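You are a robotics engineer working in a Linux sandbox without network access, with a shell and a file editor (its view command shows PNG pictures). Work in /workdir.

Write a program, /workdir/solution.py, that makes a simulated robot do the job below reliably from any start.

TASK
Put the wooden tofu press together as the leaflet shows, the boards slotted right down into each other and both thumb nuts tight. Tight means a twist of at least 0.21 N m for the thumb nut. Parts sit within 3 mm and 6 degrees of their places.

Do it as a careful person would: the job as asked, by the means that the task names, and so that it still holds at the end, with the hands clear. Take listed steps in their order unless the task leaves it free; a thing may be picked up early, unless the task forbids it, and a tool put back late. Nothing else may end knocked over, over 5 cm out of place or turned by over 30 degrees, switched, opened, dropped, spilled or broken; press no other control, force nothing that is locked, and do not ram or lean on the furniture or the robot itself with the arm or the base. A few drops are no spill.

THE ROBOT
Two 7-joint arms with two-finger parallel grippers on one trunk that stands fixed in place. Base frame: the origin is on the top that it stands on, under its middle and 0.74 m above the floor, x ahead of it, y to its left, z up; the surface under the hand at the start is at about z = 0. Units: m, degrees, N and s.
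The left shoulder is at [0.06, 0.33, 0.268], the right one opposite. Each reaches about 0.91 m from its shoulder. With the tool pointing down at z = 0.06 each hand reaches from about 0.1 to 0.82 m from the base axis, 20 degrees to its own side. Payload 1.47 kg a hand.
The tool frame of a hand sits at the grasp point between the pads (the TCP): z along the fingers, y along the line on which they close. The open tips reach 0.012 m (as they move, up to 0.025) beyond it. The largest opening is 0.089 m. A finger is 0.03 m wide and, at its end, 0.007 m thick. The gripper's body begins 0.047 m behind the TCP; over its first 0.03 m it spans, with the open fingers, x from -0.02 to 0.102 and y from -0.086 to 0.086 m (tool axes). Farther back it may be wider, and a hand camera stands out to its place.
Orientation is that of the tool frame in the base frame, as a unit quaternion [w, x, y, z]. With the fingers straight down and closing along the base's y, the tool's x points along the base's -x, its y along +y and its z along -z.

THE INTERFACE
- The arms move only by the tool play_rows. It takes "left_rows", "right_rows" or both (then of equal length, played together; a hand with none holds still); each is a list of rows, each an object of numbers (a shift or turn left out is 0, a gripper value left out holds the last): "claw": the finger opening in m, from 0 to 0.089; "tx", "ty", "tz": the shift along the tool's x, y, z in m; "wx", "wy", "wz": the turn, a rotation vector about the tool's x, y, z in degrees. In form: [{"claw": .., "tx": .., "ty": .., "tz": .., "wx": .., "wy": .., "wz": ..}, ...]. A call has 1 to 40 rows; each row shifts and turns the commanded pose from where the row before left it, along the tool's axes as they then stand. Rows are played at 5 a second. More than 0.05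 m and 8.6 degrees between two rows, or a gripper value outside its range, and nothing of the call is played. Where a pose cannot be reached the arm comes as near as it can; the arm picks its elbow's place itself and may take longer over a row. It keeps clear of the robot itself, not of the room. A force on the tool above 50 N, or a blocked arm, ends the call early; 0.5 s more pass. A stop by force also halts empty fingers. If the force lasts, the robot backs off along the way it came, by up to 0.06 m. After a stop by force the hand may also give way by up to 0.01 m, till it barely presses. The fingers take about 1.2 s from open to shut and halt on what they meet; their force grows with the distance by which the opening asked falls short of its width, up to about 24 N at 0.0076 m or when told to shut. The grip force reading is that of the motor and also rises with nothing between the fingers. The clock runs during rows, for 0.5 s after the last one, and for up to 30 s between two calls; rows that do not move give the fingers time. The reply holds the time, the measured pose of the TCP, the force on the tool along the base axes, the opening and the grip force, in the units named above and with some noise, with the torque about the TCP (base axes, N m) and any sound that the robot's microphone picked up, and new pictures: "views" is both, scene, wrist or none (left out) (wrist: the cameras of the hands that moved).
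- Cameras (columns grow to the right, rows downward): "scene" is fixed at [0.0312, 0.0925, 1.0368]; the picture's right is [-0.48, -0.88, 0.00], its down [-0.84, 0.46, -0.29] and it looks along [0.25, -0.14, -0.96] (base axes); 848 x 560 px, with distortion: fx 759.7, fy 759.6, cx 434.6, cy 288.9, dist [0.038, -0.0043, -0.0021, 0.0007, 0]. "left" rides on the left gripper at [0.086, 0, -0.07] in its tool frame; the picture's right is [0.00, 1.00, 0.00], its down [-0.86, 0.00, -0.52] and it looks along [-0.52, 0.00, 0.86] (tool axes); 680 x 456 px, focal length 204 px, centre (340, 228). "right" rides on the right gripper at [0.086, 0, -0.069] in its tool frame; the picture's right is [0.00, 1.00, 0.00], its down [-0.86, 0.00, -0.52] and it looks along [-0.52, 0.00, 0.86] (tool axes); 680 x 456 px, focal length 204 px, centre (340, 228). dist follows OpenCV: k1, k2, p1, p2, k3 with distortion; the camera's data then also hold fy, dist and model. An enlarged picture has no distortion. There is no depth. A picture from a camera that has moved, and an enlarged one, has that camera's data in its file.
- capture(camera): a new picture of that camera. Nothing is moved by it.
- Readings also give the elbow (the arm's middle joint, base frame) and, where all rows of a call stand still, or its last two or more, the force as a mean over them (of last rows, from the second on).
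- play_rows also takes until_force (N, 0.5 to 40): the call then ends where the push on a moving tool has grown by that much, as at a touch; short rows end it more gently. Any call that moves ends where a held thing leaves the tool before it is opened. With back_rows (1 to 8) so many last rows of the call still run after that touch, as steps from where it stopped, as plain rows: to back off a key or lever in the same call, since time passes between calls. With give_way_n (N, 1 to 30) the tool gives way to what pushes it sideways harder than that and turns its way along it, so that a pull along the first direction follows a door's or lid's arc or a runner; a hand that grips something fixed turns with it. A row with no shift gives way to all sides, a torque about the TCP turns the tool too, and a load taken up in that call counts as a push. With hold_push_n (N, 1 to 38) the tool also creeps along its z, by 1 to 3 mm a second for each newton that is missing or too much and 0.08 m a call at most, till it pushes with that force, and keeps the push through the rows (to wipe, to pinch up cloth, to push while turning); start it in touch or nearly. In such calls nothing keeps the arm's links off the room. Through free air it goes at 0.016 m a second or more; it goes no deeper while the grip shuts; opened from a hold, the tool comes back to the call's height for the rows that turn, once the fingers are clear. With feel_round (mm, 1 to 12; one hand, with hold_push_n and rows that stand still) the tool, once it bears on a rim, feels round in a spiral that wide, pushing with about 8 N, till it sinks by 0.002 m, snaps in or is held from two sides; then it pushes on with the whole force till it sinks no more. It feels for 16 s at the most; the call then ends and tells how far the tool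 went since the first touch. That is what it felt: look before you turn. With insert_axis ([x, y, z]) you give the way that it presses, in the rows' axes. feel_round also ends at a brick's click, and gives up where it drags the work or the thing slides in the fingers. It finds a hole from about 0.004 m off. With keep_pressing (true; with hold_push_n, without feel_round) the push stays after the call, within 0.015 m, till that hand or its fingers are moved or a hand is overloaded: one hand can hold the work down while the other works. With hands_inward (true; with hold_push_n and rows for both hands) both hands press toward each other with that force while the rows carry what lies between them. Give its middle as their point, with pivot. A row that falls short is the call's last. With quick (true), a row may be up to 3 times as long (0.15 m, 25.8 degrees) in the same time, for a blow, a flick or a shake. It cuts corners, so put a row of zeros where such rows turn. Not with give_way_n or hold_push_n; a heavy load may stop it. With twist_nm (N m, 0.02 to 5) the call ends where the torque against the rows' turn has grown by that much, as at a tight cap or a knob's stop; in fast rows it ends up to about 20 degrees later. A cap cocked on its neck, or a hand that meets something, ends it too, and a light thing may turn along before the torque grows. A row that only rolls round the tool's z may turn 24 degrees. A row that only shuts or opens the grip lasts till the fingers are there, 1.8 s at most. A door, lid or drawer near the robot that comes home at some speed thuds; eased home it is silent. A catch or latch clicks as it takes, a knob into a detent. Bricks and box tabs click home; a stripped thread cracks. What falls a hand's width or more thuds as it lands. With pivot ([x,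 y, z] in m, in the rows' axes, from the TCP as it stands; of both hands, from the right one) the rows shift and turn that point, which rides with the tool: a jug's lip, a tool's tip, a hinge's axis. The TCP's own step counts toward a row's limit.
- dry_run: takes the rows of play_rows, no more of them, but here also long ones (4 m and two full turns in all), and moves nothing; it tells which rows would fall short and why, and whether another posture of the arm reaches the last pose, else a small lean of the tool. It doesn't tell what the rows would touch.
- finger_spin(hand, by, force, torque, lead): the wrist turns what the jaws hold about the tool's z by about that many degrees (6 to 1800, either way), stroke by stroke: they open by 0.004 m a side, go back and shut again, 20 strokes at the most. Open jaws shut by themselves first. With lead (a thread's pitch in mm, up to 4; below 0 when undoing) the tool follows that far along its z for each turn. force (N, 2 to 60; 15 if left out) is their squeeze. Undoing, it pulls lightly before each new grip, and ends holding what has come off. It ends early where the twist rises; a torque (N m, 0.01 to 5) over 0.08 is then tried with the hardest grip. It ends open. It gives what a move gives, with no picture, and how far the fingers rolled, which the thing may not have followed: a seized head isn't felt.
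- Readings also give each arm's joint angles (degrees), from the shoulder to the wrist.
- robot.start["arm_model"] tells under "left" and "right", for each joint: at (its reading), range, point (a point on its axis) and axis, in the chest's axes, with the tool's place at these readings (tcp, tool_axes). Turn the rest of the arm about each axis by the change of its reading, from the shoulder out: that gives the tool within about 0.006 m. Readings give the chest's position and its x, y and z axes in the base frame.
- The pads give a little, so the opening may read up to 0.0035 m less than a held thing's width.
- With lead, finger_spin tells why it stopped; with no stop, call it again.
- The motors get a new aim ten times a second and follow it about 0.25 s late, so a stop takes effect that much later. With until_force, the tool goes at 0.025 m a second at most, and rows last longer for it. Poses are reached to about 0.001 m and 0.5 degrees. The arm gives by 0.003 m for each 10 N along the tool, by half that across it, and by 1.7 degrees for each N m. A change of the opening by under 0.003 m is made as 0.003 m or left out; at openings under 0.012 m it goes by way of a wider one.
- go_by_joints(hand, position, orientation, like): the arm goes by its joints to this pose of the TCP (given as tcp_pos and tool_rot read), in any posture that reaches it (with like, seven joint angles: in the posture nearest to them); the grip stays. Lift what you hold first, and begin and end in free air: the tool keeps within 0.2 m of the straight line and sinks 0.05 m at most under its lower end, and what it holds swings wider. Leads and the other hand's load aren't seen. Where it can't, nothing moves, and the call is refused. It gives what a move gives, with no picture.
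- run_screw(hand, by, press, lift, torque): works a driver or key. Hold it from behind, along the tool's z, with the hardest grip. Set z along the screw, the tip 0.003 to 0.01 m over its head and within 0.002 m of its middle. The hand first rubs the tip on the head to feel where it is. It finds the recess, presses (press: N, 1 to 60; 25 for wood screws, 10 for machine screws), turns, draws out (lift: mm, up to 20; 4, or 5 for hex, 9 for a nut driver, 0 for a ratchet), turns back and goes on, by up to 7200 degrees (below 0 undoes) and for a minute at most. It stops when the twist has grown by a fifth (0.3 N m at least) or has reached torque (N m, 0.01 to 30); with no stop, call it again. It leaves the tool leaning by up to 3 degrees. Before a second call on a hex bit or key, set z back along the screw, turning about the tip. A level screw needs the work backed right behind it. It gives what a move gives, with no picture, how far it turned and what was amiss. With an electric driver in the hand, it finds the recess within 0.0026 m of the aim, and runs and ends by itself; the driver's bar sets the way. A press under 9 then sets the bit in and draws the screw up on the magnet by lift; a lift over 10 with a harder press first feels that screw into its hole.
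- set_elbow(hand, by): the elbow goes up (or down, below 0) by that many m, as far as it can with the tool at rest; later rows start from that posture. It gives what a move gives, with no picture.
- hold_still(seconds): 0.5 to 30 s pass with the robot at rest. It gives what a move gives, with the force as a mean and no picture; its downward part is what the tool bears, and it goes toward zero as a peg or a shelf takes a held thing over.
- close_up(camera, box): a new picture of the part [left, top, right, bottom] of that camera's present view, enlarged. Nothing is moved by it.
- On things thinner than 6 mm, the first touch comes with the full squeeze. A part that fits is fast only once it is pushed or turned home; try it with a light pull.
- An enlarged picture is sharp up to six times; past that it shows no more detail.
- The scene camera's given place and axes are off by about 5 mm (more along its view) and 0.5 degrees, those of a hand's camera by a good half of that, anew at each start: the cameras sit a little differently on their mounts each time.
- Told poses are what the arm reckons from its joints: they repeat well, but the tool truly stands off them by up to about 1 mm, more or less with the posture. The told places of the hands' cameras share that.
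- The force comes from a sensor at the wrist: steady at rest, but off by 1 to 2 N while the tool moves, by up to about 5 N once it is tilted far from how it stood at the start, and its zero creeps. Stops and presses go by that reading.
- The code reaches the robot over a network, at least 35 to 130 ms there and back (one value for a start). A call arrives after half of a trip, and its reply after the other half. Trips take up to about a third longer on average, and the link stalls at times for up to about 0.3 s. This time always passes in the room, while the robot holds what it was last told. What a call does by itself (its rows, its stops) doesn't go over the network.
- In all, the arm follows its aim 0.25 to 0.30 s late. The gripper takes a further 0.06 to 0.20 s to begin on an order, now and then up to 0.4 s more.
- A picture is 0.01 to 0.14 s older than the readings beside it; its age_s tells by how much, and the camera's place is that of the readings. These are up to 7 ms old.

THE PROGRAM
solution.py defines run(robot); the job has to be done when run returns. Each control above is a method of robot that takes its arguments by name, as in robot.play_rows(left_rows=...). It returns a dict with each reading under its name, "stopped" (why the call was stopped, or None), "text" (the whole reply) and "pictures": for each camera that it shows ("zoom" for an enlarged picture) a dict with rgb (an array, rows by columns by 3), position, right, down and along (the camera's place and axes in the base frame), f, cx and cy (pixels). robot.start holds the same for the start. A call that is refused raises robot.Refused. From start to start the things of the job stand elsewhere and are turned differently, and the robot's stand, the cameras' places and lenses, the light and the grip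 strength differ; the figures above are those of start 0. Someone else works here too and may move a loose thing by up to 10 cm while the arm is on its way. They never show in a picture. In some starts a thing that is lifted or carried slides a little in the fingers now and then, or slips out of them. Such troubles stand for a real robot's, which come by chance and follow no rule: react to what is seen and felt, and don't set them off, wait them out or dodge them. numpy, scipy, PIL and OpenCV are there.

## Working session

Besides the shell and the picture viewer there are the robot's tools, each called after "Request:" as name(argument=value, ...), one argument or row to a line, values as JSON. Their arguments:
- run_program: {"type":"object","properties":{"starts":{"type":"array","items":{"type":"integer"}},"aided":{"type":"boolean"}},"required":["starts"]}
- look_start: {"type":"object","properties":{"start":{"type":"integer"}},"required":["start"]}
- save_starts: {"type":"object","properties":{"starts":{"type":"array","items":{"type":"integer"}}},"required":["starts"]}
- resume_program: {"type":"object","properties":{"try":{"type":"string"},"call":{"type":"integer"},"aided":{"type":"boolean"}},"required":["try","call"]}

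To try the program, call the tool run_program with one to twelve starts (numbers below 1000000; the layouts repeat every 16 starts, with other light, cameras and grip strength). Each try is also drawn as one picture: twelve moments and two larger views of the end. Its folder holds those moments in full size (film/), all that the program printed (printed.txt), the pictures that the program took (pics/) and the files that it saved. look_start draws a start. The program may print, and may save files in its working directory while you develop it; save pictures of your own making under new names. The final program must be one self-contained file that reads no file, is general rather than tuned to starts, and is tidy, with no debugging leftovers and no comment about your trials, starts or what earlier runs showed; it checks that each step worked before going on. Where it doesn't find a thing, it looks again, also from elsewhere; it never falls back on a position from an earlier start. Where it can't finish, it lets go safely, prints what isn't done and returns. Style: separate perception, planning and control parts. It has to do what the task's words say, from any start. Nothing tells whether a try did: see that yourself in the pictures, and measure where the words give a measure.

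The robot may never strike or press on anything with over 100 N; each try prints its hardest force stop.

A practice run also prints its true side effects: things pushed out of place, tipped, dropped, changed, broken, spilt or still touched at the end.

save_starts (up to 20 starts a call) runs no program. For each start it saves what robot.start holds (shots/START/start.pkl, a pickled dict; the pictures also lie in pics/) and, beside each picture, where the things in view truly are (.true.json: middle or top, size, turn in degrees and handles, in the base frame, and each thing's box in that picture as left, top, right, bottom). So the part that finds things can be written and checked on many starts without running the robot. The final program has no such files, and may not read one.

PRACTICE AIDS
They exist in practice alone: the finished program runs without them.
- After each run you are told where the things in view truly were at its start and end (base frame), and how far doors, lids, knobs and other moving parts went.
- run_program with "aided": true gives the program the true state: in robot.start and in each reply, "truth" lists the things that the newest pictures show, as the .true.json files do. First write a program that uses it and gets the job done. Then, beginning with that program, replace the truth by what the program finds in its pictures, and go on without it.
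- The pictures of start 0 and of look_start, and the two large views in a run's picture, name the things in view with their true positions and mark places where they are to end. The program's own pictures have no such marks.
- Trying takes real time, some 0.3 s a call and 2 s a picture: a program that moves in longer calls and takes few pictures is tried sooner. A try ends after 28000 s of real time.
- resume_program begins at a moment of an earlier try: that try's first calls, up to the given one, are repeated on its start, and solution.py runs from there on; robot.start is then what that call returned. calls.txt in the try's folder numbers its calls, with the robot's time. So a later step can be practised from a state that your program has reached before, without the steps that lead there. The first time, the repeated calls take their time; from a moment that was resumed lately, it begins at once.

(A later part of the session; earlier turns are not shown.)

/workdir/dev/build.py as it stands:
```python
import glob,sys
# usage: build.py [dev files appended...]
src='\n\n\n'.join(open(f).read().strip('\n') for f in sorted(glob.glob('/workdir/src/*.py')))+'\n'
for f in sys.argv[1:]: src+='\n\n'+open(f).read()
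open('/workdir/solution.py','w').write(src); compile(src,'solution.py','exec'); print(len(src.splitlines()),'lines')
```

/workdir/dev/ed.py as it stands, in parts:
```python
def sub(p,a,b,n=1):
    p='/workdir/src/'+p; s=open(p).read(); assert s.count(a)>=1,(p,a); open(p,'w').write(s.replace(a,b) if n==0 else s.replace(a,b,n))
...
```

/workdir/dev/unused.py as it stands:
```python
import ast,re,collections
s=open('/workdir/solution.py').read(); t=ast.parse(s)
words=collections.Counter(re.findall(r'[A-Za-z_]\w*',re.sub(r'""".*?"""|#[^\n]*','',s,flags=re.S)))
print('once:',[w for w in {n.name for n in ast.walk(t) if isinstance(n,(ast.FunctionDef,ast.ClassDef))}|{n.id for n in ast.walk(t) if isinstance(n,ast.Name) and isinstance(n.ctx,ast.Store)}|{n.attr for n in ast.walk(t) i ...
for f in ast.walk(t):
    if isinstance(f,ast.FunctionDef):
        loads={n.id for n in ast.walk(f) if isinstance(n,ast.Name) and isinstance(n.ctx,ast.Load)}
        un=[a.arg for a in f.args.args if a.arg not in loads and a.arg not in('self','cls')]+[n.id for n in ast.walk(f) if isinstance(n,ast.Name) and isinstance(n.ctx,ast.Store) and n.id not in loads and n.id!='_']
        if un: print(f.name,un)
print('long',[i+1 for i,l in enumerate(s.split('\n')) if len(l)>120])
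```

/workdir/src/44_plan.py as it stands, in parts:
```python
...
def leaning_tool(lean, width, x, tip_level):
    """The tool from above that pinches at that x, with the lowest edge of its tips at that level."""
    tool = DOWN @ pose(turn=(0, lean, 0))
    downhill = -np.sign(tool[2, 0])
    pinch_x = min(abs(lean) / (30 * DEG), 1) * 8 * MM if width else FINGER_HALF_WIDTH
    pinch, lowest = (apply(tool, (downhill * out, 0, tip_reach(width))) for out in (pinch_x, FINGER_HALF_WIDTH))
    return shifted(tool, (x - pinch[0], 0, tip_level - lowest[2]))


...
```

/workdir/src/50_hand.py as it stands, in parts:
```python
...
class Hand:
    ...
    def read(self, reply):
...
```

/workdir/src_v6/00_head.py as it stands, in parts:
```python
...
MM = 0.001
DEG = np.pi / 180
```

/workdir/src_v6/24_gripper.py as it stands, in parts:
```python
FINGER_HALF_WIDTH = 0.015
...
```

```bash
cd /workdir; python3 - <<'E'
exec(open('/workdir/dev/ed.py').read())
sub('44_plan.py',"pinch_x = min(abs(lean) / (30 * DEG), 1) * 8 * MM if width else FINGER_HALF_WIDTH","pinch_x = min(abs(lean) / (30 * DEG), 1) * 8 * MM")
E
grep -n "leaning_tool" src/*; python3 dev/build.py; python3 dev/unused.py
export OMP_NUM_THREADS=1
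(timeout 560 python3 dev/eval_drops.py 2 "[30,31,45,78,94]" > /tmp/e2.txt 2>&1; ) &
(timeout 280 python3 dev/eval_drops.py 4 "[0]" > /tmp/e4.txt 2>&1; timeout 280 python3 dev/eval_drops.py 3 "[20,38,61]" > /tmp/e3.txt 2>&1 ) &
wait; cat /tmp/e2.txt /tmp/e4.txt /tmp/e3.txt
```

```text
src/44_plan.py:65:def leaning_tool(lean, width, x, tip_level):
src/44_plan.py:82:            tool = leaning_tool(lean, hold.width, shift, hold.tip_level + 2.5 * MM * shallow)
2752 lines
once: ['numpy']
long []
30 14 thumb nut OK slide [53. 46.]->[14.  8.  6.] | take 2.4 11s
31 15 buffer FAIL take 0.0 | slide [-20.  35.]->[-1. -8.  0.] | slide [-38.  59.]->[-1. -8.  0.] | slide [ 36. -60.]->[-0.  8.  0.] | slide [-53.  96.]->[-8.  4. -3.] 20s
45 13 buffer FAIL slide [-67. -20.]->[-15.  12. -53.] 35s
78 14 thumb nut FAIL  1s
94 14 thumb nut FAIL take 0.2 3s
0 0 long board OK slide [ 68. -16.]->[ 58. -12.  -3.] | side 0.4 24s
20 4 short board OK take 2.7 | slide [-92. -60.]->[-26.  -2.  -0.] | slide [-25. -65.]->[-22. -43.   0.] | slide [-38. -59.]->[-16. -24.  -7.] | slide [  25. -107.]->[ 19. -82.  -5.] | side 0.8 71s
38 6 long board FAIL take 0.0 | slide [70.  5.]->[16.  1. -0.] | slide [40.  3.]->[ 0. -1. -0.] | slide [-40.  -2.]->[-2.  0. -1.] 150s
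```

```bash
cd /workdir; cat dev/show_fails.py; python3 dev/show_fails.py /tmp/fail_2_31.pkl /tmp/fail_2_45.pkl /tmp/fail_2_78.pkl /tmp/fail_2_94.pkl /tmp/fail_3_38.pkl; cat dev/gen_drops.py
```

```text
exec(open('/workdir/dev/phys.py').read())
ims=[]
for f in sys.argv[1:]:
    c=pickle.load(open(f,'rb')); w=restore(c['lay'],c); k=w.steps_left[0].kind; ts=w.loose_ones(k); t=max(ts,key=lambda t:tilt_of(t.pose))
    im=sketch(w,apply(t.pose,k.middle),.15,300,t); z=apply(t.pose,k.corners)[:,2]/MM
    cv2.putText(im,'%s %s'%(f[10:-4],' '.join('t%.0f z%.0f-%.0f'%(tilt_of(u.pose)/DEG,*np.percentile(apply(u.pose,k.corners)[:,2]/MM,[0,100])) for u in ts)),(3,12),0,.4,(0,0,200),1); ims.append(im)
while len(ims)%4: ims.append(ims[0]*0)
cv2.imwrite('/workdir/pics/a.png',np.vstack([np.hstack(ims[i:i+4]) for i in range(0,len(ims),4)]))
exec(open('/workdir/dev/phys.py').read())
rng=np.random.default_rng(int(sys.argv[1])); cases=[]; t0=time.time()
for n in range(int(sys.argv[2])):
    lay=n%16; k=int(rng.integers(0,11)) if len(sys.argv)<4 else int(rng.choice(eval(sys.argv[3])))
    w=world_from(full_truth(lay))
    for s in STEPS[:k]:
        o=w.loose_ones(s.kind)
        if o: w.loose.remove(o[rng.integers(len(o))])
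        w.built.append(Thing(s.kind,s.seat))
    o=w.loose_ones(STEPS[k].kind)
    if not o: continue
    t=o[rng.integers(len(o))]; carry=rng.random()<.2
    T=raised(t.pose,rng.uniform(.05,.19)) if not carry else shifted(t.pose,rng.uniform(0,1)*(w.seat_of(STEPS[k])-t.pose)[:3,3]*(1,1,0)+(0,0,.2))@flat(0,0,rng.uniform(-1,1))
    m=t.kind.middle; T=shifted(T,rng.normal(0,.005,3))@pose(m,rng.normal(0,(.04,.15,.03)))@pose(-m)
    drop(w,t,T,np.r_[rng.normal(0,.03,2),.05,rng.normal(0,(.6,1.2,.3))])
    cases.append(dict(save(w),lay=lay,i=w.loose.index(t),carry=carry))
pickle.dump(cases,open('/tmp/drops_%s.pkl'%sys.argv[1],'wb')); print(len(cases),time.time()-t0)
for c in cases[:48]:
    n,p=c['loose'][c['i']]; print(c['lay'],n[:9],int(c['carry']),(apply(p,KINDS[n].middle)/MM).round(),'tilt %.0f'%(tilt_of(p)/DEG),end=' | ')
```

```bash
cd /workdir; export OMP_NUM_THREADS=1
(timeout 560 python3 dev/eval_drops.py 1 "[9,13,30,71,86,93]" > /tmp/e1.txt 2>&1; ) &
(timeout 560 python3 dev/plan_test.py 10 8 > /tmp/p.txt 2>&1; ) &
wait; cat /tmp/e1.txt /tmp/p.txt
```

```text
9 9 long board OK slide [  5. -70.]->[  1. -10.  -1.] | take 0.6 | take 0.2 66s
13 13 long board OK take 0.0 | slide [-40.   5.]->[-12.   5.  -3.] | slide [40. -5.]->[14. -2.  0.] | slide [-69.   9.]->[-15.   2.  -0.] | slide [69. -9.]->[19. -2.  2.] | slide [109. -15.]->[35. -5. -3.] | side 0.3 85s
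30 14 short board OK slide [ 27. -64.]->[ 3. -7.  1.] | take 3.8 | take 1.9 60s
71 7 long board OK slide [-36.  60.]->[-9. 12. -4.] MOVED | take 1.0 | take 0.0 48s
86 6 long board OK take 0.0 | slide [40. -2.]->[25.  0. -2.] | slide [-40.   3.]->[-28.   1.  -0.] | slide [-40.   2.]->[-31.   1.   0.] | side 3.1 76s
93 13 short board OK slide [-40.   2.]->[-34. -49. -16.] MOVED | slide [ -3. -40.]->[ -2. -28. -11.] | slide [-40.   2.]->[-24.   3.   1.] | slide [-40.   2.]->[-35.   2.  -0.] | slide [-40.   2.]->[-3. -6.  2.] | side 0.6 | side 1.0 157s
10 ASIDE [0.17 0.31]->[ 0.38 -0.23] drain L c2.2/1.1 r22 14s | short L c3.5/0.0 r11 2s | ASIDE [0.18 0.44]->[0.35 0.18] buffe L c1.0/0.8 r11 22s | buffe R c0.4/0.0 r11 19s total 103s
8 drain R c2.5/0.6 r12 29s | long  R c1.6/0.3 r11 30s | short R c3.4/0.0 r21 2s | ASIDE [ 0.1  -0.01]->[0.15 0.  ] thumb L c0.7/0.4 r11 8s total 124s
```

View /workdir/pics/a.png

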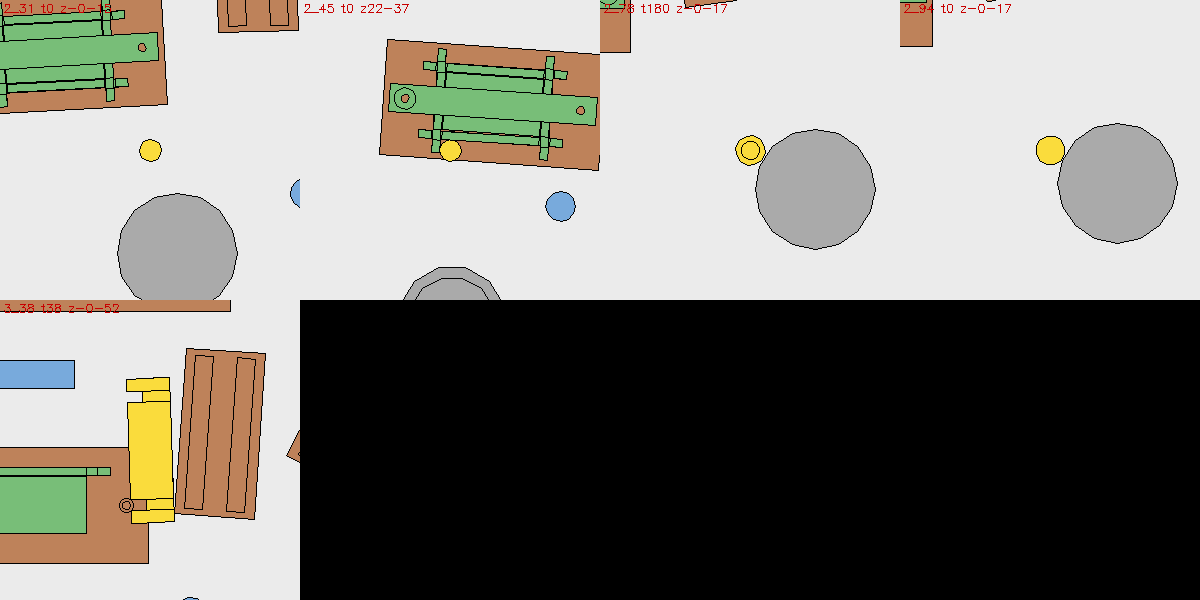

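```bash
cd /workdir; cp -r src src_v7; cat dev/half.py; python3 dev/build.py dev/dbg.py dev/half.py
```

```text
_wt=Planner.ways_to_target
def _wt2(self,grasp,step,target,room,margin=1.5*MM):
    o=_wt(self,grasp,step,target,room,margin)
    return [x for x in o if x[2].stroke<STROKE] if step is STEPS[-1] else o
Planner.ways_to_target=_wt2
2877 lines
```

Request:
run_program(
  starts=[118,119,120,121,122,124],
)

```text
start 118: the program ran to its end; ended at 1067 s after 625 calls; force stops 0; side effects: none; picture: runs/047_start118/film.png
truly, at the start (base frame, m): tofu press base middle [0.277, -0.091, 0.067], turned 90.0 degrees; drain plate middle [0.232, 0.137, 0.006], turned 103.0 degrees; long side board middle [0.35, -0.252, 0.04], turned 176.0 degrees; short end board middle [0.374, -0.386, 0.035], turned 152.0 degrees; long side board middle [0.347, -0.294, 0.04], turned 176.0 degrees; short end board middle [0.354, -0.423, 0.035], turned 152.0 degrees; wooden plunger middle [0.376, 0.203, 0.029], turned -135.0 degrees; press bar middle [0.408, -0.023, 0.007], turned -90.0 degrees; rubber buffer middle [0.11, -0.08, 0.008], turned 112.0 degrees; rubber buffer middle [0.114, 0.055, 0.008], turned 106.0 degrees; thumb nut middle [0.058, -0.129, 0.009], turned 178.0 degrees; thumb nut middle [0.17, -0.243, 0.009], turned 81.0 degrees; long board rack middle [0.348, -0.273, 0.01], turned -94.0 degrees; leaflet middle [0.568, -0.072, 0.133], turned -90.0 degrees; short board rack middle [0.364, -0.404, 0.01], turned -118.0 degrees; iron pot prong middle [0.345, 0.325, 0.044], turned -180.0 degrees
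truly, at the end (base frame, m): tofu press base middle [0.277, -0.091, 0.067], turned 90.0 degrees; drain plate middle [0.277, -0.091, 0.029], turned 90.0 degrees; long side board middle [0.243, -0.091, 0.043], turned -90.0 degrees; short end board middle [0.277, -0.145, 0.048], turned 0.0 degrees; long side board middle [0.311, -0.091, 0.043], turned -90.0 degrees; short end board middle [0.277, -0.037, 0.048], turned 0.0 degrees; wooden plunger middle [0.278, -0.093, 0.064], turned -90.0 degrees; press bar middle [0.277, -0.091, 0.102], turned -90.0 degrees; rubber buffer middle [0.276, -0.003, 0.117], turned 20.0 degrees; rubber buffer middle [0.277, -0.179, 0.117], turned 60.0 degrees; thumb nut middle [0.276, -0.179, 0.134], turned 152.0 degrees; thumb nut middle [0.277, -0.003, 0.134], turned -116.0 degrees
The press is together.

start 119: the program ran to its end; ended at 1099 s after 653 calls; force stops 0; side effects: none; picture: runs/047_start119/film.png
truly, at the start (base frame, m): tofu press base middle [0.225, 0.046, 0.067], turned -93.0 degrees; drain plate middle [0.207, 0.338, 0.006], turned -52.0 degrees; long side board middle [0.337, -0.161, 0.04], turned -179.0 degrees; short end board middle [0.373, -0.288, 0.035], turned -178.0 degrees; long side board middle [0.337, -0.203, 0.04], turned -179.0 degrees; short end board middle [0.374, -0.33, 0.035], turned -178.0 degrees; wooden plunger middle [0.355, 0.262, 0.029], turned 68.0 degrees; press bar middle [0.37, 0.069, 0.007], turned -84.0 degrees; rubber buffer middle [0.43, 0.026, 0.008], turned 28.0 degrees; rubber buffer middle [0.179, -0.123, 0.008], turned -51.0 degrees; thumb nut middle [0.116, -0.19, 0.009], turned -176.0 degrees; thumb nut middle [0.27, -0.257, 0.009],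 turned 82.0 degrees; long board rack middle [0.337, -0.182, 0.01], turned -89.0 degrees; leaflet middle [0.564, -0.017, 0.133], turned -91.0 degrees; short board rack middle [0.374, -0.309, 0.01], turned -88.0 degrees; iron pot prong middle [0.345, 0.425, 0.044], turned -180.0 degrees
truly, at the end (base frame, m): tofu press base middle [0.226, 0.064, 0.067], turned -92.0 degrees; drain plate middle [0.225, 0.064, 0.029], turned 88.0 degrees; long side board middle [0.192, 0.065, 0.043], turned -92.0 degrees; short end board middle [0.224, 0.01, 0.048], turned 179.0 degrees; long side board middle [0.26, 0.063, 0.043], turned -92.0 degrees; short end board middle [0.227, 0.118, 0.048], turned 179.0 degrees; wooden plunger middle [0.224, 0.062, 0.064], turned 88.0 degrees; press bar middle [0.226, 0.064, 0.102], turned -92.0 degrees; rubber buffer middle [0.223, -0.024, 0.117], turned 28.0 degrees; rubber buffer middle [0.227, 0.152, 0.117], turned -28.0 degrees; thumb nut middle [0.228, 0.152, 0.134], turned 37.0 degrees; thumb nut middle [0.223, -0.024, 0.134], turned 116.0 degrees
The press is together.

start 120: the program ran to its end; ended at 1147 s after 660 calls; force stops 0; side effects: none; picture: runs/047_start120/film.png
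truly, at the start (base frame, m): tofu press base middle [0.101, 0.163, 0.067], turned 163.0 degrees; drain plate middle [0.203, 0.327, 0.006], turned -117.0 degrees; long side board middle [0.344, -0.04, 0.04], turned 173.0 degrees; short end board middle [0.401, -0.175, 0.035], turned 150.0 degrees; long side board middle [0.338, -0.081, 0.04], turned 173.0 degrees; short end board middle [0.38, -0.212, 0.035], turned 150.0 degrees; wooden plunger middle [0.374, 0.373, 0.029], turned -111.0 degrees; press bar middle [0.351, 0.136, 0.007], turned -109.0 degrees; rubber buffer middle [0.435, 0.165, 0.008], turned -37.0 degrees; rubber buffer middle [0.262, 0.214, 0.008], turned 146.0 degrees; thumb nut middle [0.147, -0.099, 0.009], turned 5.0 degrees; thumb nut middle [0.096, -0.007, 0.009], turned 71.0 degrees; iron pot prong middle [0.345, 0.525, 0.044], turned -180.0 degrees; iron pot prong middle [0.345, 0.565, 0.044], turned -180.0 degrees; iron pot prong middle [0.345, 0.605, 0.044], turned -180.0 degrees; leaflet middle [0.587, 0.117, 0.133], turned -93.0 degrees
truly, at the end (base frame, m): tofu press base middle [0.102, 0.165, 0.067], turned 161.0 degrees; long side board middle [0.113, 0.197, 0.043], turned -19.0 degrees; short end board middle [0.153, 0.147, 0.048], turned -109.0 degrees; long side board middle [0.091, 0.132, 0.043], turned -19.0 degrees; short end board middle [0.051, 0.182, 0.048], turned -109.0 degrees; wooden plunger middle [0.103, 0.163, 0.064], turned -19.0 degrees; press bar middle [0.102, 0.165, 0.102], turned -19.0 degrees; rubber buffer middle [0.185, 0.135, 0.117], turned 43.0 degrees; rubber buffer middle [0.019, 0.194, 0.117], turned 76.0 degrees; thumb nut middle [0.185, 0.136, 0.134], turned -46.0 degrees; thumb nut middle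 [0.019, 0.194, 0.134], turned -112.0 degrees
Setback: the buffer is not where it was.
The press is together.

start 121: the program ran to its end; ended at 1486 s after 782 calls; force stops 0; side effects: none; picture: runs/047_start121/film.png
truly, at the start (base frame, m): tofu press base middle [0.269, -0.245, 0.067], turned -91.0 degrees; drain plate middle [0.207, -0.059, 0.006], turned -77.0 degrees; long side board middle [0.354, -0.398, 0.04], turned -176.0 degrees; short end board middle [0.251, -0.552, 0.035], turned 163.0 degrees; long side board middle [0.357, -0.44, 0.04], turned -176.0 degrees; short end board middle [0.239, -0.592, 0.035], turned 163.0 degrees; wooden plunger middle [0.445, 0.029, 0.029], turned 98.0 degrees; press bar middle [0.391, -0.169, 0.007], turned 101.0 degrees; rubber buffer middle [0.438, -0.321, 0.008], turned -79.0 degrees; rubber buffer middle [0.328, -0.008, 0.008], turned -56.0 degrees; thumb nut middle [0.112, -0.252, 0.009], turned 168.0 degrees; thumb nut middle [0.116, -0.436, 0.009], turned 103.0 degrees; leaflet middle [0.58, -0.292, 0.133], turned -95.0 degrees; long board rack middle [0.356, -0.419, 0.01], turned -86.0 degrees; short board rack middle [0.245, -0.572, 0.01], turned -107.0 degrees; iron pot prong middle [0.345, 0.175, 0.044], turned -180.0 degrees
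truly, at the end (base frame, m): tofu press base middle [0.267, -0.245, 0.067], turned -89.0 degrees; long side board middle [0.233, -0.245, 0.043], turned -89.0 degrees; short end board middle [0.266, -0.191, 0.048], turned -179.0 degrees; long side board middle [0.301, -0.244, 0.043], turned 91.0 degrees; short end board middle [0.268, -0.299, 0.048], turned -179.0 degrees; wooden plunger middle [0.268, -0.245, 0.064], turned 90.0 degrees; press bar middle [0.268, -0.244, 0.102], turned 91.0 degrees; rubber buffer middle [0.268, -0.333, 0.117], turned 8.0 degrees; rubber buffer middle [0.267, -0.156, 0.117], turned 104.0 degrees; thumb nut middle [0.268, -0.333, 0.134], turned 42.0 degrees; thumb nut middle [0.266, -0.157, 0.134], turned -70.0 degrees
Setback: the drain plate is not between the fingers.
Setback: the thumb nut is not where it was.
Setback: the thumb nut is not between the fingers.
Setback: there is no room to grip the thumb nut that way.
The press is together.

start 122: the program ran to its end; ended at 1074 s after 638 calls; force stops 0; side effects: none; picture: runs/047_start122/film.png
truly, at the start (base frame, m): tofu press base middle [0.204, 0.132, 0.067], turned -89.0 degrees; drain plate middle [0.171, 0.312, 0.006], turned -104.0 degrees; long side board middle [0.361, -0.032, 0.04], turned 177.0 degrees; short end board middle [0.2, -0.199, 0.035], turned -174.0 degrees; long side board middle [0.359, -0.073, 0.04], turned 177.0 degrees; short end board middle [0.204, -0.241, 0.035], turned -174.0 degrees; wooden plunger middle [0.385, 0.302, 0.029], turned -178.0 degrees; press bar middle [0.359, 0.12, 0.007], turned 96.0 degrees; rubber buffer middle [0.182, 0.435, 0.008], turned 172.0 degrees; rubber buffer middle [0.24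, 0.397, 0.008], turned -65.0 degrees; thumb nut middle [0.157, -0.02, 0.009], turned 109.0 degrees; thumb nut middle [0.107, -0.082, 0.009], turned 98.0 degrees; leaflet middle [0.586, 0.059, 0.133], turned -85.0 degrees; iron pot prong middle [0.345, 0.525, 0.044], turned -180.0 degrees; iron pot prong middle [0.345, 0.565, 0.044], turned -180.0 degrees; iron pot prong middle [0.345, 0.605, 0.044], turned -180.0 degrees
truly, at the end (base frame, m): tofu press base middle [0.204, 0.131, 0.067], turned -89.0 degrees; drain plate middle [0.204, 0.131, 0.029], turned -89.0 degrees; long side board middle [0.169, 0.13, 0.043], turned -89.0 degrees; short end board middle [0.203, 0.184, 0.048], turned -179.0 degrees; long side board middle [0.237, 0.131, 0.043], turned -89.0 degrees; short end board middle [0.204, 0.077, 0.048], turned -179.0 degrees; wooden plunger middle [0.204, 0.13, 0.064], turned 91.0 degrees; press bar middle [0.205, 0.13, 0.102], turned 91.0 degrees; rubber buffer middle [0.202, 0.219, 0.117], turned 105.0 degrees; rubber buffer middle [0.205, 0.044, 0.117], turned -155.0 degrees; thumb nut middle [0.202, 0.219, 0.134], turned -141.0 degrees; thumb nut middle [0.205, 0.043, 0.134], turned 66.0 degrees
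Setback: there is no room to grip the drain plate that way.
The press is together.

start 124: the program ran to its end; ended at 1387 s after 710 calls; force stops 0; side effects: none; picture: runs/047_start124/film.png
truly, at the start (base frame, m): tofu press base middle [0.265, 0.007, 0.067], turned -90.0 degrees; drain plate middle [0.147, 0.171, 0.006], turned 170.0 degrees; long side board middle [0.352, -0.194, 0.04], turned -172.0 degrees; short end board middle [0.293, -0.357, 0.035], turned -172.0 degrees; long side board middle [0.358, -0.236, 0.04], turned -172.0 degrees; short end board middle [0.299, -0.398, 0.035], turned -172.0 degrees; wooden plunger middle [0.469, 0.156, 0.029], turned 170.0 degrees; press bar middle [0.377, -0.038, 0.007], turned 80.0 degrees; rubber buffer middle [0.15, -0.076, 0.008], turned 134.0 degrees; rubber buffer middle [0.442, -0.004, 0.008], turned -3.0 degrees; thumb nut middle [0.229, -0.179, 0.009], turned -126.0 degrees; thumb nut middle [0.177, -0.269, 0.009], turned 115.0 degrees; leaflet middle [0.593, -0.126, 0.133], turned -96.0 degrees; long board rack middle [0.355, -0.215, 0.01], turned -82.0 degrees; short board rack middle [0.296, -0.378, 0.01], turned -82.0 degrees; iron pot prong middle [0.345, 0.375, 0.044], turned -180.0 degrees
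truly, at the end (base frame, m): tofu press base middle [0.262, 0.006, 0.067], turned -89.0 degrees; long side board middle [0.228, 0.005, 0.043], turned -89.0 degrees; short end board middle [0.261, 0.06, 0.048], turned 1.0 degrees; long side board middle [0.296, 0.006, 0.043], turned -89.0 degrees; short end board middle [0.263, -0.049, 0.048], turned 1.0 degrees; wooden plunger middle [0.262, 0.004, 0.064], turned 91.0 degrees; press bar middle [0.262, 0.007, 0.102], turned 91.0 degrees; rubber buffer middle [0.26, 0.093, 0.117], turned -53.0 degrees; rubber buffer middle [0.263, -0.083, 0.117], turned 1.0 degrees; thumb nut middle [0.264, -0.082, 0.134], turned -114.0 degrees; thumb nut middle [0.26, 0.094, 0.134], turned -98.0 degrees
Setback: the thumb nut is not where it was.
Setback: the thumb nut is not between the fingers.
Setback: there is no room to grip the thumb nut that way.
The press is together.
```

```bash
cd /workdir; ls runs/047_start119 | head -20; for s in 119 121 124; do echo == $s; grep -E "TAKE|FIT|SET DOWN|SLOW|SLIDE|>>>|etback" runs/047_start$s/log.txt | cut -c1-150 | tail -16; done
```

```text
calls.txt
d
film
film.png
log.txt
pics
printed.txt
solution.py
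track.txt
== 119
 230  393.7 == TAKE plunger left cost 0.0 [354.53 263.67  -0.08] tilt 0 grasp [0. 0.]
 243  416.1 -- FIT plunger
 262  446.4 == TAKE press bar left cost 0.0 [369.94  70.     0.04] tilt 0 grasp [0. 0.]
 274  466.8 -- FIT press bar
 295  504.0 == TAKE buffer right cost 0.0 [429.55  26.22   0.  ] tilt 0 grasp [0. 0.]
 308  526.4 -- FIT buffer
 328  556.8 == TAKE buffer left cost 0.2 [ 178.2  -122.61   -0.  ] tilt 0 grasp [0. 0.]
 341  578.3 -- FIT buffer
 360  602.3 == TAKE thumb nut left cost 0.3 [ 269.52 -257.01    0.  ] tilt 0 grasp [0. 0.]
 373  630.7 -- FIT thumb nut
 474  807.6   SLOW after 24 borne 0.325 rest -0.010 tw 16 10 9 21 13 16 24 25 28 27 23 31 37 39 | op 15 12 12 12 12 12 8 8 8 8 8 8 8 12 | Fz 5.0
 479  812.9 == TAKE thumb nut left cost 2.2 [ 115.12 -190.67   -0.  ] tilt 0 grasp [0. 0.]
 492  840.5 -- FIT thumb nut
 606 1033.8   SLOW after 27 borne 0.022 rest -0.002 tw 2 0 2 3 0 2 2 1 2 3 1 -1 1 1 1 0 2 -1 2 -1 2 2 0 0 2 -2 1 | op 15 15 15 15 15 15 15 15 15 15 15
 646 1089.9   SLOW after 33 borne 0.345 rest 0.000 tw 10 13 10 17 20 17 18 27 31 34 36 37 | op 8 8 8 8 8 8 8 8 8 8 8 12 | Fz 5.0
 653 1099.2 >>> The press is together.
== 121
 455  815.1 >>> Setback: the thumb nut is not between the fingers.
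 474  853.5 == TAKE thumb nut right cost 0.3 [339.9  -81.12   0.01] tilt 0 grasp [0. 0.]
 481  872.2 >>> Setback: there is no room to grip the thumb nut that way.
 481  872.2 == TAKE thumb nut right cost 2.5 [ 114.65 -252.17   -0.01] tilt 0 grasp [ 15.38 -30.  ]
 495  906.0 == SET DOWN thumb nut [ 400. -300.    0.] tilt 0
 502  929.4 == TAKE thumb nut right cost 0.2 [ 400. -300.    0.] tilt 0 grasp [0. 0.]
 514  961.5 -- FIT thumb nut
 605 1118.8   SLOW after 23 borne 0.322 rest 0.005 tw 10 12 14 19 20 20 24 16 13 10 12 17 21 28 35 39 26 | op 20 20 20 20 20 20 15 15 15 15 13 8 8 8 8
 612 1157.9 == TAKE thumb nut left cost 4.4 [336.72 -80.14  18.13] tilt 180 grasp [-13.71   0.  ]
 626 1182.7 == SET DOWN thumb nut [207.97  22.05  14.45] tilt 90
 637 1240.5 == TAKE thumb nut right cost 4.8 [207.97  22.05  14.45] tilt 90 grasp [16.85 -0.  ]
 650 1261.1 == SET DOWN thumb nut [225. -50.   0.] tilt 0
 658 1285.0 == TAKE thumb nut right cost 1.5 [225. -50.   0.] tilt 0 grasp [0. 0.]
 674 1313.0 -- FIT thumb nut
 775 1476.8   SLOW after 31 borne 0.326 rest 0.010 tw 10 16 11 16 25 27 28 25 29 35 41 | op 8 8 8 8 8 8 8 8 8 8 8 | Fz 5.0
 782 1485.6 >>> The press is together.
== 124
 387  665.4 == TAKE thumb nut left cost 0.2 [ 167.6  -142.79    0.01] tilt 0 grasp [0. 0.]
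 400  716.9 -- FIT thumb nut
 487  883.6   SLOW after 23 borne 0.345 rest -0.012 tw 9 10 9 16 19 13 22 34 30 34 39 | op 8 8 8 8 8 8 8 8 8 8 8 | Fz 4.9
 492  889.3 == TAKE thumb nut left cost 0.7 [ 176.68 -269.69    0.01] tilt 0 grasp [  3.41 -20.  ]
 505  918.7 == SET DOWN thumb nut [375. 225.   0.] tilt 0
 508  927.8 >>> Setback: the thumb nut is not between the fingers.
 524  931.3 == TAKE thumb nut right cost 1.6 [ 417.96 -126.16   -0.  ] tilt 0 grasp [0. 0.]
 530  980.4 >>> Setback: there is no room to grip the thumb nut that way.
 532 1014.5 == TAKE thumb nut left cost 3.3 [ 416.62 -123.15   17.91] tilt 180 grasp [-13.71   0.  ]
 545 1038.8 == SET DOWN thumb nut [383.06 222.31  14.45] tilt 90
 557 1103.1 == TAKE thumb nut right cost 5.1 [383.06 222.31  14.45] tilt 90 grasp [16.85 -0.  ]
 571 1127.6 == SET DOWN thumb nut [375. 225.   0.] tilt 0
 581 1160.2 == TAKE thumb nut left cost 1.5 [375. 225.   0.] tilt 0 grasp [0. 0.]
 594 1184.2 -- FIT thumb nut
 703 1378.4   SLOW after 32 borne 0.344 rest -0.005 tw 13 13 13 15 20 27 28 33 36 29 38 | op 8 8 8 8 8 8 8 8 8 8 12 | Fz 5.0
 710 1387.4 >>> The press is together.
```

```bash
cd /workdir; cat src/22_kit.py
```

```text
BASE_TOP = 22 * MM
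POST_X = 88 * MM
POST_SHOULDER = 94.5 * MM
POST_TOP = 134.5 * MM
GROOVE_Y = 34 * MM       # where the long boards stand, and so where the short ones are slotted
CROSSING_X = 54 * MM     # where the short boards stand, and so where the long ones are slotted
BOARD_THICKNESS = 8 * MM
RACK_FLOOR = 10 * MM
RACK_Y = 21 * MM


def slab_shape(length, width, height, rounding):
    shape = Shape()
    shape.block((-length / 2, -width / 2, 0), (length / 2, width / 2, height))
    shape.prism_edges(rectangle(length, width), 0, height, rounding=rounding)
    return shape


def base_shape():
    shape = slab_shape(220 * MM, 116 * MM, BASE_TOP, 0.2 * MM)
    for side in (-1, 1):
        shape.marking(rectangle(145.4 * MM, 9.3 * MM, y=side * GROOVE_Y), BASE_TOP)
        shape.drum(side * 30 * MM, 0, 4 * MM, BASE_TOP, 30 * MM)
        shape.ring(side * 30 * MM, 0, 30.7 * MM, 3 * MM, 12)
        x = side * POST_X
        shape.drum(x, 0, 7.4 * MM, BASE_TOP, POST_SHOULDER)
        shape.drum(x, 0, 4 * MM, POST_SHOULDER, POST_TOP - 0.5 * MM)
        shape.turned_edges(x, 0, [(7.4 * MM, BASE_TOP), (7.4 * MM, POST_SHOULDER), (4 * MM, POST_SHOULDER)])
        shape.turned_edges(x, 0, [(3.95 * MM, POST_SHOULDER), (3.95 * MM, POST_TOP - MM), (3 * MM, POST_TOP),
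                                  (0, POST_TOP)])
    return shape


def plate_shape():
    shape = slab_shape(97 * MM, 57 * MM, 12 * MM, 0.5 * MM)
    for side in (-1, 1):
        shape.ring(side * 30 * MM, 0, 12 * MM, 4.6 * MM, 16)
    return shape


def board_shape(length, height, slot_x, slots_up):
    end, inner, outer = length / 2, slot_x - 4.4 * MM, slot_x + 4.4 * MM
    floor, half, flare = height - 25.3 * MM, BOARD_THICKNESS / 2, 2 * MM
    right = [(end, 0), (end, height), (outer + flare, height), (outer, height - flare), (outer, floor),
             (inner, floor), (inner, height - flare), (inner - flare, height)]
    outline = np.array(right + [(-x, z) for x, z in reversed(right)])
    shape = Shape()
    shape.prism_edges(outline if slots_up else (outline * (1, -1) + (0, height))[::-1], -half, half,
                      axes=(0, 2, 1), rounding=0.2 * MM)
    low, high = (0, floor) if slots_up else (height - floor, height)
    shape.block((-end, -half, low), (end, half, high))
    for start, stop in ((-end, -outer - MM), (MM - inner, inner - MM), (outer + MM, end)):
        shape.block((start, -half, 0), (stop, half, height))
    return shape


def rack_shape(board_length):
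    shape = slab_shape(board_length + 22 * MM, 80 * MM, RACK_FLOOR, 1.5 * MM)
    corner = np.array([board_length / 2 + 5 * MM, 9 * MM, 5 * MM])
    for side in (-1, 1):
        shape.block(-corner, corner, pose((0, side * RACK_Y, RACK_FLOOR + 5 * MM)))
    return shape


def plunger_shape():
    shape = slab_shape(98 * MM, 57.7 * MM, 9.4 * MM, 0.5 * MM)
    shape.block((-30 * MM, -11 * MM, 9.4 * MM), (30 * MM, 11 * MM, 57.2 * MM))
    shape.prism_edges(rectangle(59.8 * MM, 22 * MM), 9.4 * MM, 57.2 * MM, rounding=0.7 * MM, ends=(1,))
    return shape


def bar_shape():
    shape = slab_shape(208 * MM, 28 * MM, 14 * MM, 0.7 * MM)
    for side in (-1, 1):
        shape.ring(side * POST_X, 0, 14 * MM, 4.6 * MM, 16)
    return shape


def collar_shape(radius, bore, height, chamfer=MM, lobes=0, lobe_depth=0.0):
    """A chamfered drum with a hole."""
    shape = Shape(1.2 * MM)
    shape.drum(0, 0, radius * (1 - lobe_depth), 0, height - chamfer)
    foot = [(bore, chamfer), (bore + chamfer, 0), (radius - chamfer, 0), (radius, chamfer)]
    shape.turned_edges(0, 0, foot + [(r, height - z) for r, z in reversed(foot)] + foot[:1], lobes, lobe_depth)
    return shape


def nut_shape():
    """A lobed head on a brass boss."""
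    head = collar_shape(16 * MM, 4.35 * MM, 12.5 * MM, lobes=8, lobe_depth=0.065)
    boss = collar_shape(9 * MM, 4.2 * MM, 8 * MM, chamfer=0.8 * MM)
    return Shape.joined([(head, pose((0, 0, 5.5 * MM))), (boss, pose())])


def leaflet_shape():
    """A card that leans back on a stand; its face looks along -y."""
    shape = Shape(8 * MM)
    half, foot, top, height = 0.211, -0.097, 0.055, 0.267
    shape.wedge([(foot, 0), (-foot, 0), (-foot, height), (top, height)], -half, half)
    card = np.array([(-half, foot, 0), (half, foot, 0), (half, top, height), (-half, top, height)])
    facing = unit((0, -height, top - foot))
    for start, end in zip(card, np.roll(card, -1, 0)):
        shape.edge(start, end, facing, facing)
    return shape


@dataclass(frozen=True, eq=False)
class Hold:
    """How a resting part is gripped from above, across the y of a frame at the middle of its foot."""
    width: float
    tip_level: float                # how high above the foot the finger tips end
    span: tuple = (0, 0)            # from and to how far off the middle
    lean: float = 30 * DEG          # how far the hand may lean along x
    rest: np.ndarray = field(default_factory=pose)    # the part's pose in that frame
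    cost: float = 0.0


def side_holds(thickness, height, span):
    """The holds on a slab that lies on one of its long sides."""
    rest = pose((0, height / 2, thickness / 2), (90 * DEG, 0, 0))
    return tuple(Hold(height, 2 * MM, span, 10 * DEG, way @ rest) for way in ways_round(pose(), 2))


def board_holds(height, span, length):
    """A firm hold on a board, and a slight one for when something lies against it."""
    return (Hold(BOARD_THICKNESS, height - 25 * MM, (0, span)),
            Hold(BOARD_THICKNESS, height - 13 * MM, (0, length / 2), 40 * DEG, cost=3))


def collar_holds(width, height):
    """The holds on a round part: standing, standing where there is room on one side only, or on its side."""
    rest = pose((-height / 2, 0, width / 2), (0, 90 * DEG, 0))
    return (Hold(width, 3 * MM, lean=50 * DEG), Hold(width, 3 * MM, (5 * MM, 10 * MM), cost=0.5),
            *(Hold(width, max(width / 2 - 10 * MM, 2.5 * MM), (0, 0), 50 * DEG, way @ rest, 3)
              for way in ways_round(pose(), 2)))


@dataclass(frozen=True, eq=False)
class Kind:
    """A sort of thing. Its frame is at the middle of its foot."""
    name: str
    shape: Shape
    colour: str
    turns: int = 2             # how many ways round it is the same
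    holds: tuple = ()
    side_holds: tuple = ()     # on its top and foot; from these, the other hand has to take it over
    flips: bool = False        # it is the same upside down
    soft: bool = False

    @property
    def corners(self):
        return np.vstack(self.shape.corners)

    @property
    def middle(self):
        return Z_AXIS * self.corners[:, 2].max() / 2

    @property
    def round(self):
        return self.turns > 2

    @property
    def footprint(self):
        """Length, width and the y of the middle of what it is first known by: its slab, or a card's foot."""
        length, width, _ = np.ptp(self.shape.corners[0], axis=0)
        return (length, 0.012, 0.006 - width / 2) if self.turns == 1 else (length, width, 0.0)

    @property
    def slab(self):
        return 0.0 if self.turns == 1 else self.shape.corners[0][:, 2].max()

    @property
    def rests(self):
        """The ways in which a round part may lie on the table, as its poses in the frame of a place."""
        by_upside = {round(hold.rest[2, 2]): hold.rest for hold in self.holds}
        return [way @ rest for rest in by_upside.values() for way in ways_round(pose(), 12 if on_its_side(rest) else 1)]

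    def holds_for(self, place):
        """The holds that are meant for a part that rests in that pose."""
        return tuple(hold for hold in self.holds + self.side_holds if (place @ inverse(hold.rest))[2, 2] > 0.8)

    def plainest(self, place):
        """Of the poses that look alike, one that is right way up and, for a round part on its side, has a level y."""
        if self.round and on_its_side(place):
            return place @ flat(0, 0, wrapped(np.arctan2(place[2, 1], place[2, 0]), np.pi))
        return place @ pose(2 * self.middle, (np.pi, 0, 0)) if self.flips and place[2, 2] < 0 else place

    def carrying(self, things):
        """This thing with others on it, given as (kind, pose) pairs in its frame."""
        shapes = [(self.shape, np.eye(4))] + [(kind.shape, place) for kind, place in things]
        return replace(self, shape=Shape.joined(shapes))


BASE = Kind("base", base_shape(), "dark")
PLATE = Kind("drain plate", plate_shape(), "white", 2, (Hold(57 * MM, 2.5 * MM, (0, 30 * MM)),), flips=True)
LONG_BOARD = Kind("long board", board_shape(144 * MM, 60 * MM, CROSSING_X, True), "pale", 2,
                  board_holds(60 * MM, 25 * MM, 144 * MM), side_holds(BOARD_THICKNESS, 60 * MM, (20 * MM, 35 * MM)))
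SHORT_BOARD = Kind("short board", board_shape(104 * MM, 50 * MM, GROOVE_Y, False), "orange", 2,
                   board_holds(50 * MM, 40 * MM, 104 * MM), side_holds(BOARD_THICKNESS, 50 * MM, (10 * MM, 35 * MM)))
PLUNGER = Kind("plunger", plunger_shape(), "pale", 2,
               (Hold(22 * MM, 41 * MM, (0, 10 * MM)), Hold(22 * MM, 20 * MM, (0, 0), 80 * DEG, cost=3),
                Hold(60 * MM, 20 * MM, (0, 0), 80 * DEG, flat(0, 0, 90 * DEG), 3)))
BAR = Kind("press bar", bar_shape(), "dark", 2, (Hold(28 * MM, 2.5 * MM, (0, 30 * MM)),),
           side_holds(28 * MM, 14 * MM, (30 * MM, 50 * MM)), flips=True)
BUFFER = Kind("buffer", collar_shape(11 * MM, 4.6 * MM, 16 * MM), "green", 16, collar_holds(22 * MM, 16 * MM),
              flips=True, soft=True)
ON_ITS_HEAD = Hold(31 * MM, 2 * MM, (0, 0), 50 * DEG, pose((0, 0, 18 * MM), (np.pi, 0, 0)), 2)
NUT = Kind("thumb nut", nut_shape(), "black", 8, (*collar_holds(31 * MM, 18 * MM), ON_ITS_HEAD))
LEAFLET = Kind("leaflet", leaflet_shape(), "white", 1)
RACKS = {LONG_BOARD: Kind("long rack", rack_shape(144 * MM), "orange"),
         SHORT_BOARD: Kind("short rack", rack_shape(104 * MM), "orange")}
RACK_SLOTS = [pose((0, side * RACK_Y, RACK_FLOOR)) for side in (-1, 1)]
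SLOT_LEANS = [pose((0, side * 2 * MM, MM), (side * 18 * DEG, 0, 0)) for side in (-1, 1)]    # a knocked board's poses


@dataclass(frozen=True, eq=False)
class Step:
    """Setting a part down: on its seat in the base's frame or, out of the leaflet's steps, on the table."""
    kind: Kind
    seat: np.ndarray
    gates: tuple = (0.0,)      # the heights above the seat at which it enters something, the highest first
    push: float = 5.0          # newtons
    holds: tuple = ()          # a narrower choice than the part's own, where the seat asks for that
    entry: float = None        # it may be let go this far into its last gate, and is not drawn out again from there
    play: tuple = (0.7 * MM, 0.7 * MM)    # how far apart the tries lie, along its x and y
    screwed: bool = False

    def accepts(self, held):
        """Whether a round part that has this pose in the tool's frame is held straight enough for the step."""
        if not (self.kind.round and self.holds):
            return True
        return -held[2, 2] > np.cos(self.holds[0].lean + 8 * DEG) and not (self.screwed and abs(held[0, 3]) > 3.5 * MM)


def both_sides(kind, x, y, z, yaw, *rest, **named):
    return [Step(kind, flat(side * x, side * y, yaw, z), *rest, **named) for side in (-1, 1)]


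STEPS = [
    Step(PLATE, flat(0, 0, 0, BASE_TOP), (9 * MM,), 10.0),
    *both_sides(LONG_BOARD, 0, GROOVE_Y, 12 * MM, 0, (22 * MM, 10 * MM), 10.0),
    # Between a post and the long boards there is no room for a finger, so a short board is held by its end.
    *both_sides(SHORT_BOARD, CROSSING_X, 0, BASE_TOP, 90 * DEG, (50 * MM, 25 * MM), 4.0,
                (Hold(BOARD_THICKNESS, 22 * MM, (55.5 * MM, 55.5 * MM), 0.0),), 1.8 * MM, (3 * MM, MM)),
    Step(PLUNGER, flat(0, 0, 0, 34 * MM), (38 * MM,), 8.0),
    Step(BAR, flat(0, 0, 0, POST_SHOULDER), (POST_TOP - POST_SHOULDER,), 10.0),
    # A hand that leans more would show its camera too little of the base.
    *both_sides(BUFFER, POST_X, 0, POST_SHOULDER + 14 * MM, 0, (26 * MM,), 6.0,
                (replace(BUFFER.holds[0], lean=10 * DEG),), 16 * MM),
    *both_sides(NUT, POST_X, 0, POST_SHOULDER + 30 * MM, 0, (10 * MM,), 4.0, (replace(NUT.holds[0], lean=0.0),),
                1 * MM, screwed=True),
]
```

```bash
cd /workdir; cat dev/dbg.py | head -70; grep -n -i "base" runs/047_start119/log.txt | cut -c1-130 | awk 'NR%6==0' | tail -22
```

```text
# ---- development logging (not part of the final program)
import pickle,time,os,re
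np.set_printoptions(precision=2,suppress=True,linewidth=220)
_LOG=open('log.txt','w',buffering=1); _S=dict(n=0,calls=0,t=0.0); _print=print
_TR=open('track.txt','w',buffering=1)
def _l(*a): _print('%4d %6.1f'%(_S['calls'],_S['t']),*a,file=_LOG)
def print(*a): _print(*a); _l('>>>',*a)
def mmdeg(v): return np.r_[v[:3]/MM,v[3:]/DEG]
def _draw(view,shape,place,bl):
    im=np.clip(view.rgb[...,::-1],0,255).astype(np.uint8).copy()
    pts,pix,nrm=seen_edges(view,shape,place,bl)
    if len(pts):
        way,c=nearest_edges(view,pix,nrm,1.5)
        for p,w,k in zip(pix,way,c):
            cv2.circle(im,tuple(np.round(p*16).astype(int)),16,(0,255,0) if abs(w)<1.3 and k>EDGE_CONTRAST else (0,0,255),-1,cv2.LINE_AA,4)
    return im
_fe=fit_edges
def fit_edges(views,shape,guess,sigma,pivot=None,blockers=(),search=True):
    f=_fe(views,shape,guess,sigma,pivot,blockers,search); _S['last']=(views,shape,guess,blockers); _S['args']=(sigma,pivot); return f
_KINDS={'tofu press base':BASE,'drain plate':PLATE,'long side board':LONG_BOARD,'short end board':SHORT_BOARD,'wooden plunger':PLUNGER,'press bar':BAR,'rubber buffer':BUFFER,'thumb nut':NUT,'leaflet':LEAFLET,'lr':RACKS[LONG_BOARD],'sr':RACKS[SHORT_BOARD]}
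def _name(shape):
    for n,k in _KINDS.items():
        if k.shape is shape: return n
    if shape is MAST: return 'mast'
    return next((o/1000 for o in range(-2,92) if gripper_shape(o/1000) is shape),None)
def _err(shape,place):
    n=_name(shape); c=apply(place,(0,0,np.ptp(np.vstack(shape.corners)[:,2])/2))
    e=[(c-t['centre'])@place[:3,:3]/MM for t in _S.get('truth') or [] if t['name']==n]
    tl=[t['tilt'] for t in _S.get('truth') or [] if t['name']==n]; i=np.argmin(np.linalg.norm(e,axis=1)) if e else 0
    return 'ERR %s'%e[i].round(1)+(' tilt %.0f/%d'%(tilt_of(place)/DEG,tl[i]) if tl[i]>2 or tilt_of(place)>.05 else '') if e else ''
_vi=View.__init__
def _view_init(v,picture,frame): _vi(v,picture,frame); v.picture={k:picture[k] for k in ('f','cx','cy')}; v.picture['rgb']=np.clip(picture['rgb'],0,255).astype(np.uint8)
View.__init__=_view_init
def _pack(v):
    p=v.picture
    return dict(png=cv2.imencode('.png',np.clip(np.asarray(p['rgb']),0,255).astype(np.uint8))[1],f=p['f'],cx=p['cx'],cy=p['cy'],frame=v.frame,covered=cv2.imencode('.png',v.covered)[1])
def _wrap_sight(name):
    fn=globals()[name]
    def w(hand,world,*a):
        f=fn(hand,world,*a); views,shape,guess,bl=_S['last']; _S['n']+=1
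        tag=name[6:]; d=offset(guess,f.pose)
        if tag=='held': d=offset(pose(guess[:3,3],hand.tool[:3,:3]),f.pose@pose(turn=guess[:3,:3].T@hand.tool[:3,:3])); tag+='%.1f'%(a[-1]/MM)
        _l('  see#%d'%_S['n'],tag,'s%.2f w%.2f n%d'%(f.support,f.weakest,f.count),mmdeg(d),_err(shape,f.pose))
        os.makedirs('d',exist_ok=True)
        pickle.dump(dict(views=[_pack(v) for v in views],shape=_name(shape),guess=guess,args=_S['args'],bl=[(_name(s),p) for s,p in bl],pose=f.pose,truth=_S.get('truth')),open('d/%03d.pkl'%_S['n'],'wb'))
        cv2.imwrite('d/%03d_%s.jpg'%(_S['n'],tag),np.hstack([cv2.resize(_draw(v,shape,f.pose,bl),(680,456)) for v in views]),[1,80])
        return f
    globals()[name]=w
for _n in [n for n in list(globals()) if n.startswith('sight_')]: _wrap_sight(_n)
def _wrap(cls,name,before=None,after=None):
    fn=getattr(cls,name)
    def w(self,*a,**k):
        if before: before(self,*a,**k)
        r=fn(self,*a,**k)
        if after: after(self,r,*a,**k)
        return r
    setattr(cls,name,w)
def _after_read(h,r,reply):
    _S['t']=reply.get('time_s',_S['t']); h.force=np.array(reply[h.name+'_force'])
    if h.stopped: _l('  stop',h.name,re.sub(r'stopped in | \(\w+ hand\)|the force on the tool changed by as much as was asked|; the commanded.*','',h.stopped)[:90],'F',h.force,'op %.1f'%(h.opening/MM),'z %.1f'%(h.tool[2,3]/MM))
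    if reply.get('heard'): _l('  HEARD',reply['heard'])
    _TR.write('%d %s %s %.4f\n'%(_S['calls'],h.name,' '.join('%.4f'%x for x in h.posture),h.opening))
    _S['grip']=reply.get(h.name+'_gripper_force')
_wrap(Hand,'read',after=_after_read)
_wrap(Hand,'calibrate',after=lambda h,f:_l('cal',h.name,'%.2f'%f.support,mmdeg(offset(h.told_mount,h.mount))))
_wrap(Fitter,'press_home',after=lambda f,r:_l('  PRESSED',r))
_wrap(Taker,'slide',before=lambda t:_l('== SLIDE',t.kind.name,t.hand.name,t.thing.pose[:3,3]/MM,t.transfer.shift/MM,'cost %.1f'%t.transfer.cost))
_wrap(Hand,'swing',after=lambda h,r,p:not len(p) or h.arm.apart(h.posture,p[-1])<.035 or _l('  swing failed',h.name,np.degrees(h.posture).round(),np.degrees(p).round()))
def _after_play(h,r,rows,**k):
    if 'hold_push_n' in k and 'wz' in rows[0]: _S.setdefault('tw',[]).append((h.twist,h.opening,h.force[2]))
25:  61  101.5   see#16 base s0.84 w0.83 n623 [ 0.32  0.23 -0.19  0.02 -0.05 -0.02] 
52: 100  170.6   see#35 base s0.93 w0.85 n516 [ 0.26  0.52 -0.3   0.03 -0.02 -0.03] 
80: 143  236.8   see#54 base s0.86 w0.83 n273 [ 0.18  0.41 -0.18  0.02 -0.02  0.02] 
119: 209  359.1   see#77 base s0.84 w0.80 n386 [ 1.09  1.27 -0.29  0.04 -0.04  0.18] 
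147: 245  418.7   see#96 base s0.82 w0.73 n185 [-0.85  2.45  0.45  0.02  0.03  0.33] 
173: 279  471.3   see#115 base s0.99 w0.92 n272 [ 0.1   0.15 -0.13 -0.    0.01  0.03] 
199: 317  535.1   see#134 base s0.86 w0.72 n136 [ 1.26 -0.29  0.63  0.   -0.01 -0.08] 
225: 355  595.8   see#153 base s0.78 w0.69 n149 [ 0.07  0.09 -0.42  0.01  0.    0.02] 
251: 450  780.9   see#170 base s0.95 w0.93 n234 [-0.44 -0.64  0.09 -0.01 -0.   -0.03] 
277: 568  992.3   see#187 base s0.85 w0.81 n96 [17.05  1.48  0.01 -0.    0.    1.19] 
```

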